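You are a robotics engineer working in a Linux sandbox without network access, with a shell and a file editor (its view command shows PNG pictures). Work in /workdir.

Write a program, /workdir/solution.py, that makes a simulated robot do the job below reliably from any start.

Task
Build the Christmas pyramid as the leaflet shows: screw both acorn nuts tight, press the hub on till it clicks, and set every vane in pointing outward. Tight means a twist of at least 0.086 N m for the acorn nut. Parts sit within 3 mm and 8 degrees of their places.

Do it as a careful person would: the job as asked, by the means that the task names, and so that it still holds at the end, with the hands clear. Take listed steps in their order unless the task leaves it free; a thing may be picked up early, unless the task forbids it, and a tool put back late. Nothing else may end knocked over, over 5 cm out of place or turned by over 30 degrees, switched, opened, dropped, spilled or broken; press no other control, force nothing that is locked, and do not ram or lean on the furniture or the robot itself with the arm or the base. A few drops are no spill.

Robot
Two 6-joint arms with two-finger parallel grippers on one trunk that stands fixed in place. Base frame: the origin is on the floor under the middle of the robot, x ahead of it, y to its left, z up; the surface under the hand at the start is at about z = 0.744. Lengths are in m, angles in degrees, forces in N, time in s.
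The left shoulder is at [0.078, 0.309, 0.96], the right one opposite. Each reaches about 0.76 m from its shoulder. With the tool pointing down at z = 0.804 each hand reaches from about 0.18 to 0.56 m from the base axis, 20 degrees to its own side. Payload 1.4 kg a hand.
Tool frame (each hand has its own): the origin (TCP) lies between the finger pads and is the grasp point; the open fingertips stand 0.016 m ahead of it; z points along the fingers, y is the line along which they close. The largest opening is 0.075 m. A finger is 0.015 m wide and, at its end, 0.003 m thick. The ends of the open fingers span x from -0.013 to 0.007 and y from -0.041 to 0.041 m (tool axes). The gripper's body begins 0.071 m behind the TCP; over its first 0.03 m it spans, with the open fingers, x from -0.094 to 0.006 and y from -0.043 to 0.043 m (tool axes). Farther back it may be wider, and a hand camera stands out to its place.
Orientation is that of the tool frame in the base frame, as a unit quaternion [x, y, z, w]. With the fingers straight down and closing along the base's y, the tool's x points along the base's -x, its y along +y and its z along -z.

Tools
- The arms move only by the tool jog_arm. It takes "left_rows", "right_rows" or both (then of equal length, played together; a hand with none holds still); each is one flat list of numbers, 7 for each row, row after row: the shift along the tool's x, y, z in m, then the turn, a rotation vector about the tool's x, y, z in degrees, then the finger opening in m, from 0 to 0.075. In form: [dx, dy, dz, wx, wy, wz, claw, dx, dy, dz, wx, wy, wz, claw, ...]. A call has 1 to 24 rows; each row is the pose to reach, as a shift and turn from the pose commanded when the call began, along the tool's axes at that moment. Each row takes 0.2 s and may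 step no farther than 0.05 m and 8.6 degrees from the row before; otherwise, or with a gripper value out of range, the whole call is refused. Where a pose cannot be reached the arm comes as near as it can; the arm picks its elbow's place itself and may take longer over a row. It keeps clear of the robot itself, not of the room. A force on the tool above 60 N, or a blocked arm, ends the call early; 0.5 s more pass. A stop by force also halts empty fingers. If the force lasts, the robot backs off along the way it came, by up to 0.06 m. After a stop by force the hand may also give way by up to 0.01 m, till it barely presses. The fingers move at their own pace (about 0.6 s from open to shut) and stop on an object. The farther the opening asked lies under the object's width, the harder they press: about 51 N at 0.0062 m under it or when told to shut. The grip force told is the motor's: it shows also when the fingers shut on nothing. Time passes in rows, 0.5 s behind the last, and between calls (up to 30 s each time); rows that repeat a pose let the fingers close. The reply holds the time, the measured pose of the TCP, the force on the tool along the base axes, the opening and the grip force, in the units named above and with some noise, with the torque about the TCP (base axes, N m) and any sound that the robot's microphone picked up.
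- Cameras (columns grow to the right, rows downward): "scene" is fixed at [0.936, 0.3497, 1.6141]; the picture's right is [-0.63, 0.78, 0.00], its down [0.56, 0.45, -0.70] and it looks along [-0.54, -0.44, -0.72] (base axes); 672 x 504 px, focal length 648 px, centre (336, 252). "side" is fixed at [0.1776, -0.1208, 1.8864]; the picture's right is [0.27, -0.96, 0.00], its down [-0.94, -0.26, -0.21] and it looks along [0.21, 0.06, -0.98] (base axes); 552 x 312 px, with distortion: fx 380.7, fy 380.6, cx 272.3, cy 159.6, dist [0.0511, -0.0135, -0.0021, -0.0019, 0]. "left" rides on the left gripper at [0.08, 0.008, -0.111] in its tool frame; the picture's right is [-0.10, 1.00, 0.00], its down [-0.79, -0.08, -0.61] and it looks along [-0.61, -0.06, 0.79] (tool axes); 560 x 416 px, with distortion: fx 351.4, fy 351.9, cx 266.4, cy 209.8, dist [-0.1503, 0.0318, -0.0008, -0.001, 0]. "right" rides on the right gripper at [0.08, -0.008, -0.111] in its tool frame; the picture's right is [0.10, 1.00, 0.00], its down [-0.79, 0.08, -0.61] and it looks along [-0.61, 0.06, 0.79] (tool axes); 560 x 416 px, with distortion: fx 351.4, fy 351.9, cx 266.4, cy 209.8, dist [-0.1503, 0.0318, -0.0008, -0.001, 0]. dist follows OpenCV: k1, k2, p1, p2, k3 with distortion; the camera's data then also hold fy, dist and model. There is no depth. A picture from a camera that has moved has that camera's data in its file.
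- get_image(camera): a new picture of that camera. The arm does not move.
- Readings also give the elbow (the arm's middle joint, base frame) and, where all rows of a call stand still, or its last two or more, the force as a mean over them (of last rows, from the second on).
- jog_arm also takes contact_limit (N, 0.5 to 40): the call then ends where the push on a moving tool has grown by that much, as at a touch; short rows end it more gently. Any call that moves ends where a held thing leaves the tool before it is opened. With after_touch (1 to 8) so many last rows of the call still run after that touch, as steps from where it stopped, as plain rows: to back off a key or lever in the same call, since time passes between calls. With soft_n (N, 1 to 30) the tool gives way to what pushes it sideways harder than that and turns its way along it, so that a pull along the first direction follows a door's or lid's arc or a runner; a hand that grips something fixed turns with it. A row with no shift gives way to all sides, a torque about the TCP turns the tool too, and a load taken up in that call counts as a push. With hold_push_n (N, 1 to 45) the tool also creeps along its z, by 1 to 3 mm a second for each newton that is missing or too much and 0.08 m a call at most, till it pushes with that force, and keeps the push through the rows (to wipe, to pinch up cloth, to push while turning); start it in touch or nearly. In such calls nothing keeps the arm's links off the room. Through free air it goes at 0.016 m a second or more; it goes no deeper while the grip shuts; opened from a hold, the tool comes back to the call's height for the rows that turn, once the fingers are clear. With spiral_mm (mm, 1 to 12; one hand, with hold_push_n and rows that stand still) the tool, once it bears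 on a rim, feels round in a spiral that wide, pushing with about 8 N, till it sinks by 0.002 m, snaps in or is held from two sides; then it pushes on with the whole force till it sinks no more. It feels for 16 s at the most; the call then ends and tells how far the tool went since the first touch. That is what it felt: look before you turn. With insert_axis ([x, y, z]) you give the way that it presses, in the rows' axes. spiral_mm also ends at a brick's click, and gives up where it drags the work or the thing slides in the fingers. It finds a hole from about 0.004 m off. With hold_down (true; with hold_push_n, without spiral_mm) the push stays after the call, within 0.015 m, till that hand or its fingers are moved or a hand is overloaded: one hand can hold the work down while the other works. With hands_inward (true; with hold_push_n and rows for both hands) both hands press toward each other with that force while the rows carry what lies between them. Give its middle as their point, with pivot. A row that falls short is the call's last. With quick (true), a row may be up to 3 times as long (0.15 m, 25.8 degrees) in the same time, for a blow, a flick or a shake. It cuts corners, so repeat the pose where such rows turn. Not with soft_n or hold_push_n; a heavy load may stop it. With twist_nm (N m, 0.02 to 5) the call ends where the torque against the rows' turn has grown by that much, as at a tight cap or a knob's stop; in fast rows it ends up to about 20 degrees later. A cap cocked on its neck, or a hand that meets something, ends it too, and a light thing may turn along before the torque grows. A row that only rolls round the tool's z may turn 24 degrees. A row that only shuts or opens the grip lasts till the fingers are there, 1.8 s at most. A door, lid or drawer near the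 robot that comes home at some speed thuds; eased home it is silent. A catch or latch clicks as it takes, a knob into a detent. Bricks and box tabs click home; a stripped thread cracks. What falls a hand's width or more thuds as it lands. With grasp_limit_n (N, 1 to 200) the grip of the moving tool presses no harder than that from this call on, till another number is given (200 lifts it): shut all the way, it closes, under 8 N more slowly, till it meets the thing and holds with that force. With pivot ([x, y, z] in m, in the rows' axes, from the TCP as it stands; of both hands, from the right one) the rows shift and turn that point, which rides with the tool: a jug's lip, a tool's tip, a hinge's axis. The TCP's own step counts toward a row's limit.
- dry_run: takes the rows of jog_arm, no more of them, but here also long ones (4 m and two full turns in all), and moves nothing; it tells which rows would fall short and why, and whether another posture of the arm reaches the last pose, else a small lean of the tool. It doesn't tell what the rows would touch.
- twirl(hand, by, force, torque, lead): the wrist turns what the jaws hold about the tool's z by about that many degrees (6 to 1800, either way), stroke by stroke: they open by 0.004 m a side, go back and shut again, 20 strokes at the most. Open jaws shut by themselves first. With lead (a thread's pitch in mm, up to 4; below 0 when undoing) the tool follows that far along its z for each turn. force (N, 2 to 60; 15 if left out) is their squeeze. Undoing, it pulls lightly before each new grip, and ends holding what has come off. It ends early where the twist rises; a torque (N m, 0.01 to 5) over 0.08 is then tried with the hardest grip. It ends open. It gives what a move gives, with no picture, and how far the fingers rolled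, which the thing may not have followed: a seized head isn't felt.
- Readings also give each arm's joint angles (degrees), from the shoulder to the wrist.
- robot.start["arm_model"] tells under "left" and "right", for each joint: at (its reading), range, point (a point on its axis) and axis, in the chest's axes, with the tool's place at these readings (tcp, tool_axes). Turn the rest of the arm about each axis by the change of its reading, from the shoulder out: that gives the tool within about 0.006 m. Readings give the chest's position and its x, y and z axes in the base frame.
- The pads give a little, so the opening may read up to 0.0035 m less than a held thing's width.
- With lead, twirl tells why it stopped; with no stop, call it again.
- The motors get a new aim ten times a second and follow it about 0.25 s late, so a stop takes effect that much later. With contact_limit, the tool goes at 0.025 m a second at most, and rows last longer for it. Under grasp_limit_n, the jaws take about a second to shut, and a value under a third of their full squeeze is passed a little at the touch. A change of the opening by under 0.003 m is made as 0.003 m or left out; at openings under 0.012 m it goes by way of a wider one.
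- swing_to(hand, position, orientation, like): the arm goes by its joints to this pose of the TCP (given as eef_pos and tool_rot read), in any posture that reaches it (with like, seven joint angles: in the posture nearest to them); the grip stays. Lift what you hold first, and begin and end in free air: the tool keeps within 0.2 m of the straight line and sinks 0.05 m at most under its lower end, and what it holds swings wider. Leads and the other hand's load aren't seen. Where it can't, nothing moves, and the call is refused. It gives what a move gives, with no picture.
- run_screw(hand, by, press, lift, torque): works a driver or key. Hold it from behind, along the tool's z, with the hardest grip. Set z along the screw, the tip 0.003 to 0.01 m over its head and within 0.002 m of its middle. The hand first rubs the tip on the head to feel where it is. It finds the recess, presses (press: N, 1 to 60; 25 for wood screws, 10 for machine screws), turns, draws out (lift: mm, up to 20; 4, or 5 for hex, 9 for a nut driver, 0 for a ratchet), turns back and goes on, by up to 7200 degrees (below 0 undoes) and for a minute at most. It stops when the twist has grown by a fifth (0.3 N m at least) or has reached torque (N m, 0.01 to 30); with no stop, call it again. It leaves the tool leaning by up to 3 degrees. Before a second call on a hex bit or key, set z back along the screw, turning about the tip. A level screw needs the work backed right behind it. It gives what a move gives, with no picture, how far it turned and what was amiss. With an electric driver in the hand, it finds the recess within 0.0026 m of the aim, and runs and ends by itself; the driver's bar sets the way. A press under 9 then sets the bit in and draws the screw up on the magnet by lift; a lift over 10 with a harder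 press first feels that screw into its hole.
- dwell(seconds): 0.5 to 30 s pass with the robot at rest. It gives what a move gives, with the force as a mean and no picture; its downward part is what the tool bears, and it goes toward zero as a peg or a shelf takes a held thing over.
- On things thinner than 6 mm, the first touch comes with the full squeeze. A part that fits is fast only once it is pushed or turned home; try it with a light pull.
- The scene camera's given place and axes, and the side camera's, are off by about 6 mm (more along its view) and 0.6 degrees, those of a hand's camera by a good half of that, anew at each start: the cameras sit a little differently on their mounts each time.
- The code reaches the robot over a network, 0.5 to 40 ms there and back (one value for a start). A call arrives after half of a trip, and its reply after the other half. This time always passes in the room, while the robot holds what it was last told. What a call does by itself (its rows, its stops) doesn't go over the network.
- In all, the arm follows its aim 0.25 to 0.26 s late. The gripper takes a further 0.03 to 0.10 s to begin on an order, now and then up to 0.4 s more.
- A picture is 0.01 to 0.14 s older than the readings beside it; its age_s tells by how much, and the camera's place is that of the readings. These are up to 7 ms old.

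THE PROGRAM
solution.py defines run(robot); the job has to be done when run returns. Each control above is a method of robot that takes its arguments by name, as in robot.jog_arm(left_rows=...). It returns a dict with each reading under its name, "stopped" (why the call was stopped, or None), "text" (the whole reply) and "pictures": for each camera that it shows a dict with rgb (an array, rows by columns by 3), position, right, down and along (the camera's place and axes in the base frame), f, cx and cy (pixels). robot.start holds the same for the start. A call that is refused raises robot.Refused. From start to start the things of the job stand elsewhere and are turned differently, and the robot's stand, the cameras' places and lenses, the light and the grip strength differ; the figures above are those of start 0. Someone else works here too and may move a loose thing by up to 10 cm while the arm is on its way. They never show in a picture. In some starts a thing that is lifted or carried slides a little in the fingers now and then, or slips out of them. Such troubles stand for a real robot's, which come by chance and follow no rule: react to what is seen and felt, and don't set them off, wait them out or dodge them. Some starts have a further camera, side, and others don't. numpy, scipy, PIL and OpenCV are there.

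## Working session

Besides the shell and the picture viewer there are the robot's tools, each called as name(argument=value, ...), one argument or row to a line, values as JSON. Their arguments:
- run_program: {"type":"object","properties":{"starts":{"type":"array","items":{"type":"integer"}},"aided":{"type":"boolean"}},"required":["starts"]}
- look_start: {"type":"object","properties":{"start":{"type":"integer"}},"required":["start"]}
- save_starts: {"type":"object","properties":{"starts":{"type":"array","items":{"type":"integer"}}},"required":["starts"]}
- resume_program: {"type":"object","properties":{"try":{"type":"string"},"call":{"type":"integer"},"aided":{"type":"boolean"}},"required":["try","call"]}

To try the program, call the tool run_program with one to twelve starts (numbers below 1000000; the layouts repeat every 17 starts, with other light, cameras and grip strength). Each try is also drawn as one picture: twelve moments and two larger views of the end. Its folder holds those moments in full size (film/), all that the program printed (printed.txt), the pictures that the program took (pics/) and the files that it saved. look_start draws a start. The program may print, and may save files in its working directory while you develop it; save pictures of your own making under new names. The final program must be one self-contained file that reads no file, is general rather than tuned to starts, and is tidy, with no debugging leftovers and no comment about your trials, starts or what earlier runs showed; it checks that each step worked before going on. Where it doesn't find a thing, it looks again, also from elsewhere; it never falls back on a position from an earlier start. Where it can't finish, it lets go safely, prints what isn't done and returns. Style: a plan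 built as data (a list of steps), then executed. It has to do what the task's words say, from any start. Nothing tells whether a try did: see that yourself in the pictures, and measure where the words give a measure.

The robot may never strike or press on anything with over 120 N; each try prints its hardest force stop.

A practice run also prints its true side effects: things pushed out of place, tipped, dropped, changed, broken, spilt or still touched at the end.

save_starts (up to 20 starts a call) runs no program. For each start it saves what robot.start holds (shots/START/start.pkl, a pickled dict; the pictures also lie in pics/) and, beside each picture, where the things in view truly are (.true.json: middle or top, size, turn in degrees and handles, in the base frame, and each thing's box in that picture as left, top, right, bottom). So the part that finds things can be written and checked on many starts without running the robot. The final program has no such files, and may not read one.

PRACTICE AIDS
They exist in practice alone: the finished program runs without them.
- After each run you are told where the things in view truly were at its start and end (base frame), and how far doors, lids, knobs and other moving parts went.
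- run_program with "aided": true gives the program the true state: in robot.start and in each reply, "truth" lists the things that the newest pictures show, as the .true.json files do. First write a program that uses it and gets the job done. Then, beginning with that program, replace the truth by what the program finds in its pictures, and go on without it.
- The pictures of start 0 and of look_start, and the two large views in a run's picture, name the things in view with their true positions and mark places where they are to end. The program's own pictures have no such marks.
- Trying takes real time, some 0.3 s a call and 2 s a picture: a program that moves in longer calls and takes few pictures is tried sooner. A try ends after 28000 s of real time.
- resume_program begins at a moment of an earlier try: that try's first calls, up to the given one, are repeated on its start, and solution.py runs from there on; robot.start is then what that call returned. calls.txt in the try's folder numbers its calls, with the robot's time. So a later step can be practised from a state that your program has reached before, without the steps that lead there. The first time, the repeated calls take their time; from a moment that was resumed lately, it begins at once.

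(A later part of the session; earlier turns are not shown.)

```bash
cd /workdir && cat src/65_bench.py && cat w/dbg.py
```

```text
# ---------------------------------------------------------------------------
# The bench: what stands where, kept up to date from the hands' cameras.
# ---------------------------------------------------------------------------

class Bench:
    def __init__(self, robot):
        self.robot = robot
        self.hands = [Hand(robot, side) for side in HANDS]
        self.hands[0].partner, self.hands[1].partner = self.hands[::-1]
        self.kit = Node(np.eye(4))
        self.tray = Node(np.eye(4), parent=self.kit, shape=tray_shape(), name="tray")
        self.base = Node(np.eye(4), parent=self.kit, shape=base_shape(), name="base")
        leaflet = Convex([(x, y, z) for y in (-230, 230) for x, z in ((215, -12), (330, 290), (400, -12))])
        self.leaflet = Node(np.eye(4), parent=self.kit, shape=Shape([leaflet]), name="leaflet")
        table = box((-235, 600), (-900, 700), (-100, -BOARD_THICKNESS))
        self.table = Node(np.eye(4), parent=self.kit, shape=Shape([table]), name="table")
        self.trunk = Node(at(12, 0, 4), shape=TRUNK_SHAPE, name="trunk")
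        packed = [("beam", [BEAM_REST]), *HOLDERS.items()]
        self.parts = [Part(name, at(*place), self.kit) for name, places in packed for place in places]

    @property
    def things(self):
        return [self.tray, self.base, self.leaflet, self.trunk] + self.parts

    def loose(self, name):
        return [part for part in self.parts if part.name == name and part.seat is None]

    def built(self, name):
        return [self.base] if name == "base" else [part for part in self.parts if part.name == name and part.seat]

    def missing(self, name):
        return KINDS[name].count - sum(part.name == name for part in self.parts)

    def floor(self, points):
        """The height of the table, the board or the base under points."""
        x, y, _ = np.moveaxis(apply(inverse(self.kit.pose), points), -1, 0) / MM
        on_board = (x > BOARD_X[0]) & (x < BOARD_X[1]) & (y > BOARD_Y[0]) & (y < BOARD_Y[1])
        on_base = norm((points - self.base.position)[..., :2]) < BASE_RADIUS * MM
        return self.kit.position[2] + np.where(on_base, PLATE_TOP, np.where(on_board, 0, -BOARD_THICKNESS)) * MM

    def downhill(self, point, radius):
        """The way down a step of the floor that lies within radius of the point, if there is one."""
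        ways = spin(np.arange(36) * np.pi / 18)[:, :3, 0]
        slope = self.floor(point + radius * ways) @ ways
        return -unit(slope) if norm(slope) > MM else None

    def landed(self, shape, where):
        """The pose, raised or lowered till the shape touches the floor."""
        corners = apply(where, np.vstack([shape.corners * [share, share, 1] for share in (1, 0.6, 0.2)]))
        return shift(np.max(self.floor(corners) - corners[:, 2]) * Z) @ where

    def robot_nodes(self, looking=None):
        """What of the robot may stand in a camera's way."""
        return [node for hand in self.hands for node in hand.nodes(hand.joints)
                if hand is not looking or node.shape is not BOOM_SHAPE]

    def jolt(self):
        """The base stands loose on the board, and any touch may have shifted it."""
        self.base.cov = spread((2.5, 2.5, 0), (0, 0, 1.5))

    def look(self, hand):
        """Takes a picture with a hand, and finds in it where the hand and the base are."""
        view = View(self.robot.get_image(camera=hand.side)["pictures"][hand.side], None)
        hand.forget()
        if hand.finger_looks < 3 and hand.held is None:
            self.find_fingers(hand, view)
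        view.hand, view.camera, view.blockers = hand, hand.camera, self.robot_nodes(hand)
        located = self.locate(hand, view)
        view.camera, view.blockers = Node(hand.camera.pose), self.robot_nodes(hand)
        for part in self.parts if located else ():
            if part.sure and not part.seat and norm(part.middle - view.camera.position) < 0.35:
                part.sure = self.still_there(part, [view], 0.42)
        return view

    def looks(self, hands):
        """A view from each of these hands, all in keeping with the base as the last one finds it."""
        views = []
        for hand in hands:
            views.append(self.look(hand))
            views[-1].camera.fix_to(self.base)
        return views

    def locate(self, hand, view):
        """Fits a hand's camera and the base to what stands fast on the board. Tells whether that worked.

        Where the base does not match, it may have slid, or the hand may be farther off than was thought.
        """
        marks = [self.tray, self.base] + [p for p in self.parts if p.sure and p.parent in (self.kit, self.base)]
        before, hand_cov, base_cov, fits = hand.camera.pose, hand.cov, self.base.cov, []
        for slide, doubt in ((0.3, 0), (10, 0), (0.3, 6)):
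            hand.cov, self.base.cov = hand_cov.copy(), base_cov + spread((slide, slide, 0), (0, 0, slide / 2))
            slope = hand.loosen(spread(doubt, doubt / 10))
            fit = Fit([view], marks, [hand.camera, self.base], self.things)
            if fits or np.sqrt(np.trace(hand.camera.cov[3:, 3:])) * view.focal[0] > 8:
                fit.search(400, 16)
            fit.search(60, 5).refine()
            support, count = fit.support(self.base)
            fits.append((fit.evidence / (1 + 0.1 * len(fits)) - 5 * len(fits), fit, fit.state, hand.cov))
            fit.undo()
            if len(fits) == 1 and (support > 0.55 or count < 60):
                break
        _, fit, state, hand.cov = max(fits, key=lambda entry: entry[0])
        self.base.cov, view.quality = base_cov, fit.quality
        if fit.quality < 0.42 or fit.count < 25:
            return False
        fit.place(state)
        hand.learn(slope, difference(hand.camera.pose, before), fit.covariance(hand.camera))
        self.base.cov = fit.covariance(self.base)
        return True

    @staticmethod
    def find_fingers(hand, view):
        """The fingers in the picture tell how the camera sits on the hand."""
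        view.camera = Node(hand.eye, hand.cov[hand.MOUNT, hand.MOUNT])
        fingers = [Node(shift(side * hand.width / 2 * Y), shape=FINGER_SHAPES[side]) for side in (-1, 1)]
        fit = Fit([view], fingers, [view.camera], fingers).search(60, 8).refine()
        if fit.quality > 0.55:
            hand.learn(np.eye(36)[hand.MOUNT], difference(view.camera.pose, hand.eye), fit.covariance(view.camera))
            hand.finger_looks += 1

    def measure(self, part, views, cov, tries=40):
        """Fits a part that may have moved by cov (in its parent's axes)."""
        part.cov = cov
        return Fit(views, [part], [part], self.things).search(tries, 6).refine()

    def still_there(self, part, views, least):
        """Whether the views leave a part where it is thought to be, as they do if they show little of it."""
        before, cov = part.local, part.cov
        fit = self.measure(part, views, spread(2, 2), tries=16)
        hidden = fit.count < max(20, 0.2 * sum(outline.whole for outline in fit.outlines))
        there = hidden or (fit.quality > least and (part.seat is None or part.sits_in(part.seat)))
        part.local, part.cov = before, cov
        return there

    def follow(self, part, views):
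        """Fits a built part anew, with what stands in it, and with the hand that took the last view.

        The carousel and the hub may have spun, and up by the hub a hand sees little else to tell its place by.
        """
        if part not in self.parts or not views:
            return
        hand, found = views[-1].hand, []
        riders = [other for other in self.parts if other.parent is part and other.name not in ROTOR]
        span = 0 if part.name not in ROTOR else 360 if riders else 360 / part.kind.folds
        free, views[-1].camera = [hand.camera, part] + riders, hand.camera
        slope = hand.loosen(spread(2.5, 0.3) if part.name == "hub" else 0)
        for each in free[1:]:
            each.build_in(each.seat)
        unspun, home = Fit(views, [], free, []), part.local
        for angle in sorted(wrapped(np.radians(np.arange(0, max(span, 1), 15)), max(span, 1) * DEG), key=abs):
            unspun.undo()
            part.local = home @ spin(angle)
            if found and hand.held and any(norm(rider.position - hand.held.position) < 9 * MM for rider in riders):
                continue
            fit = Fit(views, free[1:], free, self.things).search(30, 8).refine()
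            found.append((fit.evidence - min(abs(angle) / DEG / 3, 20), fit))
            supports = [support for support, count in map(fit.support, riders) if count > 20]
            if supports and min(supports) > 0.48 and fit.quality > 0.58:
                break
        _, fit = max(found, key=lambda entry: entry[0])
        unspun.undo()
        if fit.evidence > 3:
            fit.place(fit.state)
            hand.learn(slope, difference(hand.camera.pose, fit.priors[0]), fit.covariance(hand.camera))
        views[-1].camera = Node(hand.camera.pose)
from harness import *
import harness
T0=time.time(); CUR=[None]
def hooks():
    sys.stdout=open('log.txt','w',buffering=1)
    L=Bench.look
    def look(s,hand):
        b=hand.pose; q0=hand.joints; b0=s.base.pose; su=[p for p in s.parts if p.sure]; v=L(s,hand); v.n=s.robot.n; d=tw(difference(hand.pose,b)); e=tw(difference(s.base.pose,b0))[[0,1,5]]
        print('  look',s.robot.n,hand.side[0],'q %.2f'%v.quality,np.round(d,1),'base',np.round(e,1),'LOOK?' if v.quality<.5 else '',*['DOUBT '+p.name for p in su if not p.sure],*(['creep',np.round((hand.joints-q0)/DEG,2)] if abs(hand.joints-q0).max()>.1*DEG else [])); return v
    Bench.look=look
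    M=Bench.measure
    def measure(s,part,views,*a,**k):
        b=part.local; f=M(s,part,views,*a,**k); who=sys._getframe(1).f_code.co_name
        if who not in('fitted','rummage') and not(who=='still_there' and part.seat is None and(f.quality>.5 or f.count<20)): print('  %s'%who,part.name,'q %.2f'%f.quality,f.count,np.round(tw(difference(part.local,b)),1),*(['%.2f/%d'%(o.support().mean(),len(o.points)) for o in f.outlines] if len(views)>1 else []))
        if who=='pick': snap(s,views[-1])
        return f
    Bench.measure=measure
    F=Bench.follow
    def follow(s,part,views):
        b=part.local; r=F(s,part,views)
        if part in s.parts: print('  follow',part.name,np.round(tw(difference(part.local,b)),1),np.round(part.local[:3,3]/MM,1))
        for v in views: snap(s,v)
        return r
    Bench.follow=follow
    def wrap(cls,name,before=None,after=None):
        f=getattr(cls,name)
        def g(s,*a,**k):
            if before: before(s,*a,**k)
            r=f(s,*a,**k)
            if after: after(r,s,*a,**k)
            return r
        setattr(cls,name,g)
    kp=lambda b,p:'%s %s tilt %.0f'%(p.name,np.round(apply(inverse(b.kit.pose),p.position)/MM),p.tilt/DEG)
    wrap(Finder,'examine',after=lambda r,s,*a:r[0]>.42 and print('  examine %.2f'%r[0],kp(s.bench,r[1])))
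    wrap(Finder,'inspect',lambda s,p,*a:print(' inspect',kp(s.bench,p)),lambda r,s,p,*a:[snap(s.bench,v) for v in r])
    wrap(Finder,'spot',after=lambda r,s,V:[snap(s.bench,v) for v in V])
    def ch(s,p,c):
        who=sys._getframe(2).f_code.co_name; i=np.unravel_index(np.argmin(c),c.shape)
        if who!='pick': print(' choose',who,p.name,'LR'[i[0]],'pose',i[1],'grip',i[2],'yaw',p.kind.yaws[i[3]],'lean',LEANS[i[4]],'cost %.1f'%c.min())
    wrap(Handler,'cheapest',ch)
    wrap(Handler,'squeeze',after=lambda r,s,p,f:st(s.hold.hand,'  grip %d %s'%(s.bench.robot.n,np.round(tw(difference(s.hold.hand.pose,p.pose@s.hold.tool)),1))))
    wrap(Handler,'poise',after=lambda r,s,t:print('  poised',s.bench.robot.n,np.round(tw(difference(s.hold.hand.held.pose,t@s.hold.hand.held.local)),1)))
    wrap(Handler,'lower',after=lambda r,s,t,*a:st(s.hold.hand,'  lowered %d %s %s'%(s.bench.robot.n,r,np.round(tw(difference(s.hold.hand.pose,t)),1))))
    wrap(Handler,'put_down',lambda s,w:print(' put_down',np.round(apply(inverse(s.bench.kit.pose),w[:3,3])/MM),np.round(w[:3,2],2)))
    def si(r,p,seat,*a):
        d=tw(difference(p.pose,p.home(seat)))
        if norm(d[:3])<25 and(not r or a): print('  sits' if r else '  SITS NOT',np.round(d,1))
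    wrap(Part,'sits_in',after=si)
    def fo(r,h,path,free=False,**k):
        who=sys._getframe(2).f_code.co_name
        if who=='twist' or 'twist_nm' in k: st(h,'  %s %d j6 %.1f'%(who,h.robot.n,h.joints[5]/DEG))
    wrap(Hand,'follow',after=fo)
    def step(J,stp,attempt):
        n=J.bench.robot.n; print('==',stp.action,stp.name,'attempt',attempt,'call',n,'t %.0f'%max(h.reply['t'] for h in J.bench.hands),'wall %.0f cpu %.0f'%(time.time()-T0,time.process_time()))
        pickle.dump((J.bench,J.results),open(f'ck_{n}.pkl','wb'))
    for n in('set_in','screw_tight','press_home','check'): wrap(Job,n,step)
    wrap(Handler,'watch',after=lambda r,s,t:print('  watch',s.bench.robot.n,len(s.watchers),'angle %.0f dist %.0f'%(angle_between(*[s.hold.hand.held.position-h.camera.position for h in s.bench.hands])/DEG,norm(s.hold.hand.held.position-s.watchers[0].camera.position)/MM)))
def full(robot,limit=99):
    hooks(); mp=sol.make_plan; sol.make_plan=lambda:mp()[:limit]
    try: sol.run(Rob(robot))
    except Exception: traceback.print_exc(file=sys.stdout)
    print('END wall %.0f cpu %.0f'%(time.time()-T0,time.process_time()))
def resume(robot,f,limit=99):
    hooks(); b,k=restore(robot,f); J=mkjob(b); J.results=k; J.plan=J.plan[:len(k)+limit]
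    try:
        for h in b.hands: h.note(robot.start)
        J.carry_out(); print('undone',J.undone())
    except Exception: traceback.print_exc(file=sys.stdout)
    print('END wall %.0f cpu %.0f'%(time.time()-T0,time.process_time())); return J
def trace():
    S=Hand.send
    def send(s,commands,**k):
        r=S(s,commands,**k); d=tw(difference(s.arm.forward(s.joints),s.command))
        print('   >',s.robot.n,s.side[0],sys._getframe(3).f_code.co_name,len(commands),np.round(s.joints/DEG).astype(int),np.round((commands[-1]-s.joints)/DEG,1),np.round(d[:3],1),'A' if s.adrift else ''); return r
    Hand.send=send
def drops(odds,seed=0,most=1):
    """practice only: opens the fingers somewhere along a carry"""
    rng=np.random.default_rng(seed); F=Hand.follow; G=Rob.__getattr__; plan=[None]
    def follow(s,path,free=False,**k):
        p=s.held
        if p is not None and 'travel' in [sys._getframe(i).f_code.co_name for i in(1,2)] and len(path)>6 and getattr(p,'drops',0)<most and rng.random()<odds.get(p.name,0):
            p.drops=getattr(p,'drops',0)+1; plan[0]=int(rng.integers(0,min(int(len(path)*.7),18)))
        return F(s,path,free,**k)
    Hand.follow=follow
    def ga(s,k):
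        f=G(s,k)
        if k!='jog_arm': return f
        def g(**kw):
            if plan[0] is None: return f(**kw)
            key=[a for a in kw if a.endswith('_rows')][0]; R=np.array(kw[key]).reshape(-1,7); n=min(plan[0],len(R)-1); plan[0]=None
            R=R[:n+3]; R[n:,6]=.075; kw[key]=R.ravel().tolist(); r=f(**kw); r['stopped']='x'; r['text']+=' left the tool'; print('  FORCED DROP row',n); return r
        return g
    Rob.__getattr__=ga
```

```bash
cd /workdir && sed -n 128,136p src/40_vision.py && sed -n 174,181p src/40_vision.py && sed -n 197,203p src/40_vision.py && sed -n 290,300p src/60_hand.py && sed -n 44,110p src/70_plan.py && cat w/harness.py
```

```text
        maps = np.zeros((self.size[1] // 4 + 1, self.size[0] // 4 + 1, 3))
        if chosen.any():
            rays = self.rays(pixels)
            points = self.camera.position + rays * height / -rays[:, 2:]
            along = np.cross(np.cross(rays, self.rays(pixels + np.c_[-np.sin(angles), np.cos(angles)])), Z)
            terms = np.c_[np.ones(len(angles)), np.cos(2 * angles), np.sin(2 * angles)] * self.edge_weight[chosen, None] ** 3
            for side in (-radius, radius):
                votes, inside = self.pixels(points + side * unit(np.cross(along, Z)))
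                np.add.at(maps, tuple(votes[inside, ::-1].T.astype(int) // 4), terms[inside])
        steps = np.arange(-reach - 1, reach + 1.1, 0.5)
        along = np.c_[-normals[:, 1], normals[:, 0]]
        profile = 0
        for side in (-1.5, -0.5, 0.5, 1.5):
            grid = ((pixels + side * along)[:, None] + normals[:, None] * steps[:, None]).astype(np.float32)
            profile = profile + cv2.remap(self.channels, grid, None, cv2.INTER_CUBIC, borderMode=cv2.BORDER_REPLICATE) / 4
        slope = norm(profile[:, 2:] - profile[:, :-2])
        before, here, after = slope[:, :-2], slope[:, 1:-1], slope[:, 2:]
        spacing *= max(1.0, (thing.shape.radius / 0.09) ** 0.6)
        points, tangents = thing.shape.edges(eye, spacing * norm(eye - thing.shape.centre) / view.focal[0])
        keep = view.visible(apply(thing.pose, points), [thing])
        self.whole = len(points) - np.sum(view.pixels(apply(thing.pose, points))[1] & ~keep)
        keep[keep] = view.visible(apply(thing.pose, points[keep]), [b for b in blockers + view.blockers if b is not thing])
        self.points, self.tangents = points[keep], tangents[keep]


    def glide(self, *goals, step=4 * MM, **options):
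        """Moves along straight lines, as far as the arm reaches."""
        self.anchor()
        paths, rooms = zip(*(self.line(a, b, step) for a, b in zip((self.pose,) + goals, goals)))
        path = np.vstack(paths)[np.minimum.accumulate(np.concatenate(rooms)) > DEG]
        return len(path) > 0 and self.follow(path, **options)

    def jaws(self, opening, squeeze=None):
        self.opening = float(np.clip(opening, 0, OPEN))
        return self.send([self.resting(self.joints)] * (3 if squeeze is None else 7), **({"grasp_limit_n": squeeze} if squeeze else {}))
            where = node.pose
            corners = apply(where, node.shape.corners)
            start, end = corners.min(axis=0), corners.max(axis=0)
            if np.any(start > most) or np.any(end < least):
                continue
            near = np.flatnonzero(np.all((low < end[:, None]) & (high > start[:, None]), axis=0))
            for chosen in (near[radii[near] < 8 * MM], near[radii[near] >= 8 * MM]):
                if len(chosen):
                    distance = node.shape.distance(apply(inverse(where), points[chosen]), self.MARGIN + radii[chosen].max())
                    gaps[chosen] = np.minimum(gaps[chosen], distance - radii[chosen])
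        return gaps.reshape(centres.shape[:-1])

    def gaps(self, hand, joints, width, other_arm, skip=None, load=None):
        """Centres of the hand's balls in a stack of postures, and their gaps."""
        bench = self.bench
        centres, radii, own = hand.balls(joints, width)
        if load is not None:
            centres = np.concatenate([centres, apply(hand.tool_at(joints) @ load.local, load.dots)], axis=1)
            radii = np.r_[radii, np.full(len(load.dots), 1.5 * MM)]
        things = [node for node in bench.things + [bench.table] if not (node.rides_on(hand.tool) or node is skip)]
        gaps = self.gaps_to(things, centres, radii)
        some = (radii > 12 * MM) | (np.arange(len(radii)) % 6 == 0)
        gaps[:, some] = np.minimum(gaps[:, some], self.gaps_to(other_arm, centres[:, some], 1.5 * radii[some] + 0.03))
        gaps[:, :own.shape[1]] = np.minimum(gaps[:, :own.shape[1]], own)
        # The robot keeps off its shelf by its own readings, wherever the hand truly is.
        read = apply(hand.arm.forward(joints) @ inverse(hand.tool_at(joints)), centres[:, some])
        gaps[:, some] = np.minimum(gaps[:, some], self.gaps_to([Node(at(2, 0, 0), shape=TRUNK_SHAPE)], read, radii[some]))
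        return centres, gaps

    def costs(self, hand, tools, width, skip=None, least=0.0, other_arm=None):
        """How awkward tool poses are: near the arm's limits or near things. Infinite where they are not to be had."""
        costs, other_arm = np.full(len(tools), np.inf), other_arm or hand.partner.parked_nodes
        near = np.flatnonzero(hand.solve(tools, rounds=0)[1] > -8 * DEG) if len(tools) else ()
        for first in range(0, len(near), 200):
            joints, room = hand.solve(tools[near[first:first + 200]], rounds=4)
            reached = (room > 2.5 * DEG) & (joints[:, 2] < 160 * DEG)
            if reached.any():
                joints, room = joints[reached], room[reached]
                gaps = self.gaps(hand, joints, width, other_arm, skip)[1]
                tight, bulky = gaps.min(axis=1), gaps[:, :len(PALM_BALLS)].min(axis=1)
                cost = (2 * np.exp(-room / (6 * DEG)) + np.exp((joints[:, 2] / DEG - 150) / 10)
                        + 1.5 * np.exp(np.minimum((least - tight) / (2 * MM), 2)) + 2 * np.exp(-np.maximum(bulky, 0) / (5 * MM)))
                costs[near[first:first + 200][reached]] = np.where(tight >= least - self.leeway, cost, np.inf)
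        return costs

    def hold_costs(self, hand, part, wheres, rise, wanted=True):
        """Costs by pose, grip, yaw and lean of coming in to the part, gripping it and lifting it by rise."""
        local, costs = holds_on(part.kind)
        tools = np.array(wheres)[:, None, None, None] @ local
        slant = np.abs(tools[..., 2, 1])
        costs = costs + 0.8 * angle_between(tools[..., :3, 2], -Z) ** 2 + 8 * slant ** 2
        costs[~((tools[..., 2, 2] < 0.1) & (slant < part.kind.slant) & wanted)] = np.inf
        for k, grip in enumerate(part.kind.grips):
            for up, back, width in ((0, 0, grip.opening), (rise, 0, grip.width), (0, grip.back, grip.opening),
                                    (0, grip.back / 2, grip.opening), (0, 0, grip.width)):
                alive = costs[:, k] < np.inf
                stage = shift(up * Z) @ tools[:, k][alive] @ at(0, 0, -back)
                costs[:, k][alive] += self.costs(hand, stage, width * MM, part) / 2
        return costs

    def stations(self, hand, joints):
        """Postures above the given one, some drawn in toward the arm's foot or pushed away from it."""
        tool = hand.tool_at(joints)
        inward = unit((hand.arm.foot - tool[:3, 3]) * [1, 1, 0])
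        offsets = [up * Z + back * inward for up in (0.0, 0.025, 0.06, 0.11, 0.17, 0.25) for back in (-0.05, 0, 0.05, 0.13)]
        found, room = hand.solve(shift(np.array(offsets)) @ tool)
        return found[room > 3 * DEG]
"""dev harness: builds sol.py from src, wraps the robot, checkpoints"""
import glob,sys,os,pickle,time,json,types,traceback
sys.path.insert(0,'/workdir/w')
sol=types.ModuleType('sol'); sys.modules['sol']=sol
for _f in sorted(glob.glob('/workdir/src/*.py')): exec(compile(open(_f).read(),_f,'exec'),sol.__dict__)
from sol import *
from truth import truth
from mont import mont
np.set_printoptions(suppress=True,precision=2,linewidth=200)
_s=open('/workdir/w/dev.py').read(); exec(_s[_s.index('def draw'):])
def kitpose(T):
    g=lambda n:np.array([t['centre'] for t in T if n in t['name']])
    v=g('vane');p=g('pillar');b=g('beam'); u=p.mean(0)-v.mean(0); a=np.arctan2(u[1],u[0])-np.arctan2(0.59,0.112)
    R=rot(a*Z); return pose(R,np.vstack([v,p,b]).mean(0)-R@np.array([(-23.9*6+88*2-160)/9+1,(-260*6+660)/9,(25.7*6+73*2+13)/9])*MM)
REAL=[None]
class Rob:
    def __init__(s,r): REAL[0]=r; s.n=0
    def __getstate__(s): return dict(n=s.n)
    def __setstate__(s,d): s.__dict__.update(d)
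    def __getattr__(s,k):
        a=getattr(REAL[0],k)
        if k in('start','Refused'): return a
        def f(**kw):
            s.n+=1; r=a(**kw)
            odd=[l for l in r.get('text','').split('\n') if l and not l.startswith(('left_','right_','chest','t:','left joints allow','right joints allow'))]
            if odd and k!='get_image': print('  !!',s.n,k,odd)
            return r
        return f
def _vs(v): d=dict(v.__dict__); return dict(picture=dict(rgb=v.rgb.astype(np.uint8),f=v.focal[0],fy=v.focal[1],cx=v.centre[0]+.5,cy=v.centre[1]+.5,dist=v.lens),camera=v.camera,blockers=v.blockers,quality=d.get('quality',0))
def _vl(v,d): View.__init__(v,d['picture'],d['camera'],d['blockers']); v.quality=d['quality']
View.__getstate__=_vs; View.__setstate__=_vl
def ck(obj,n): pickle.dump(obj,open(f'ck_{n}.pkl','wb')); print('CHECKPOINT',n)
def hook_look():
    L=Bench.look
    def look(s,hand,*a,**k):
        b=hand.pose; b0=s.base.pose; v=L(s,hand,*a,**k); print('  look',s.robot.n,hand.side,'q %.2f'%v.quality,tw(difference(hand.pose,b)),'base',tw(difference(s.base.pose,b0))[[0,1,5]]); v.n=s.robot.n; return v
    Bench.look=look
    M=Bench.measure
    def measure(s,part,views,*a,**k):
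        b=part.local; f=M(s,part,views,*a,**k); print('  measure',part.name,'q %.2f'%f.quality,f.count,tw(difference(part.local,b))); snap(s,views[-1]); return f
    Bench.measure=measure
def snap(b,v,tag=''):
    n=getattr(v,'n',0); th=[b.tray,b.base]+b.parts
    cv2.imwrite(f'o{n:04d}{tag}.jpg',draw(v,th,s=1.5,gamma=.8),[1,90])
    pickle.dump((v,[(t.name,t.pose) for t in th]),open(f'v{n:04d}{tag}.pkl','wb'))
def seed(b,T,extra=()):
    K=b.kit.local=kitpose(T); c=spread(1,1)
    add=lambda n,w:b.parts.append(Part(n,w,c))
    add('beam',K@shift(np.array(BATTENS)*MM))
    for p in RACK_PEGS: add('vane',K@shift(np.array(p)*MM))
    for p in STAND_HOLES: add('pillar',K@shift(np.array(p)*MM))
    for t in T:
        for n in('tea light','angel','spruce','carousel'):
            if n in t['name']: add(n,pose(rot(Z*(t['yaw']+90)*DEG),[*t['centre'][:2],K[2,3]-.012*(t['foot_top_z'][0]<K[2,3]-.006)]))
    for n,p,y in extra: add(n,K@shift(np.array(p)*MM)@spin(y*DEG))
def st(h,tag=''): print(tag,'w %.1f'%(h.width/MM),'g',h.reply[h.side+'_grip_force'],'F',h.force,'T',h.torque)
class _Any:
    def __new__(c,*a): return object.__new__(c)
class _U(pickle.Unpickler):
    def find_class(s,m,n): return _Any if n in('Kind','Grip','Hold','Robot') else super().find_class(m,n)
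def fixarm(h):
    a=h.arm; wrist=apply(a.tool,a.wrist); outward=np.cross(a.axes[1],Z); bulge=a.shoulder+a.links[0]+a.links[1]*0.16*np.exp(76j*DEG)
    a.bones=[(0,a.foot),(1,a.points[1]),(2,a.points[2]),(2,a.foot+bulge.real*outward+bulge.imag*Z),(3,a.points[3]),(3,wrist),(3,wrist+0.072*a.axes[4]*np.sign(a.axes[4]@outward))]
    L=norm(np.diff(a.skeleton(h.joints),axis=0))/MM
    h.links=[Shape([Turned([(0.6*r,-r),(r,-0.4*r),(r,l+0.4*r),(0.6*r,l+r)])]) for r,l in zip(LINK_RADII,L)]
def restore(robot,f):
    REAL[0]=robot; o=_U(open('/workdir/runs/'+f,'rb')).load(); b=o[0] if isinstance(o,tuple) else o.bench
    for p in b.parts: q=Part(p.name,p.local); p.kind,p.shape,p.dots=q.kind,q.shape,q.dots; [setattr(p,k,v) for k,v in q.__dict__.items() if not hasattr(p,k)]
    if not isinstance(b.trunk.shape.drawn[0],Line): b.trunk.local=at(8 if 'start48' not in f else 0,0,4)
    b.trunk.shape=TRUNK_SHAPE; b.base.shape=base_shape(); b.tray.shape=tray_shape()
    b.hands[0].partner,b.hands[1].partner=b.hands[::-1]
    for h in b.hands:
        if len(h.state)==30: h.state=np.insert(h.state,[24]*6,0); h.cov=np.insert(np.insert(h.cov,[24]*6,0,0),[24]*6,0,1); h.cov[24:30,24:30]=spread((12,4,3),0); h.arm.straight=h.arm.limits[2,0]-8*DEG
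        fixarm(h); h.clicked=getattr(h,'clicked',False); h.update_nodes(); h.berth=pose(DOWN, h.arm.foot * [1, 1.35, 1] + [0.21, 0, 0.08]); h.parked_nodes=h.nodes(h.solve(h.berth)[0])
    return o
def hook_follow():
    F=Hand.follow
    def follow(s,path,free=False,**k):
        q0,b0=s.joints,s.drag.copy(); r=F(s,path,free,**k)
        if free and r:
            with open('moves.pkl','ab') as f: pickle.dump(dict(side=s.side,q0=q0,aim=path[-1],q=s.joints,bias=b0,lead=s.lead,n=len(path),over=s.overhang(s.joints),held=s.held and s.held.name,J=s.arm.jacobian(s.joints),last=path[-1]-path[max(len(path)-3,0)]),f)
        return r
    Hand.follow=follow

def mkjob(b):
    J=Job.__new__(Job); J.bench=b; J.planner=Planner(b); J.finder=Finder(b,J.planner); J.handler=Handler(b,J.planner); J.plan=make_plan(); J.results={}; return J
```

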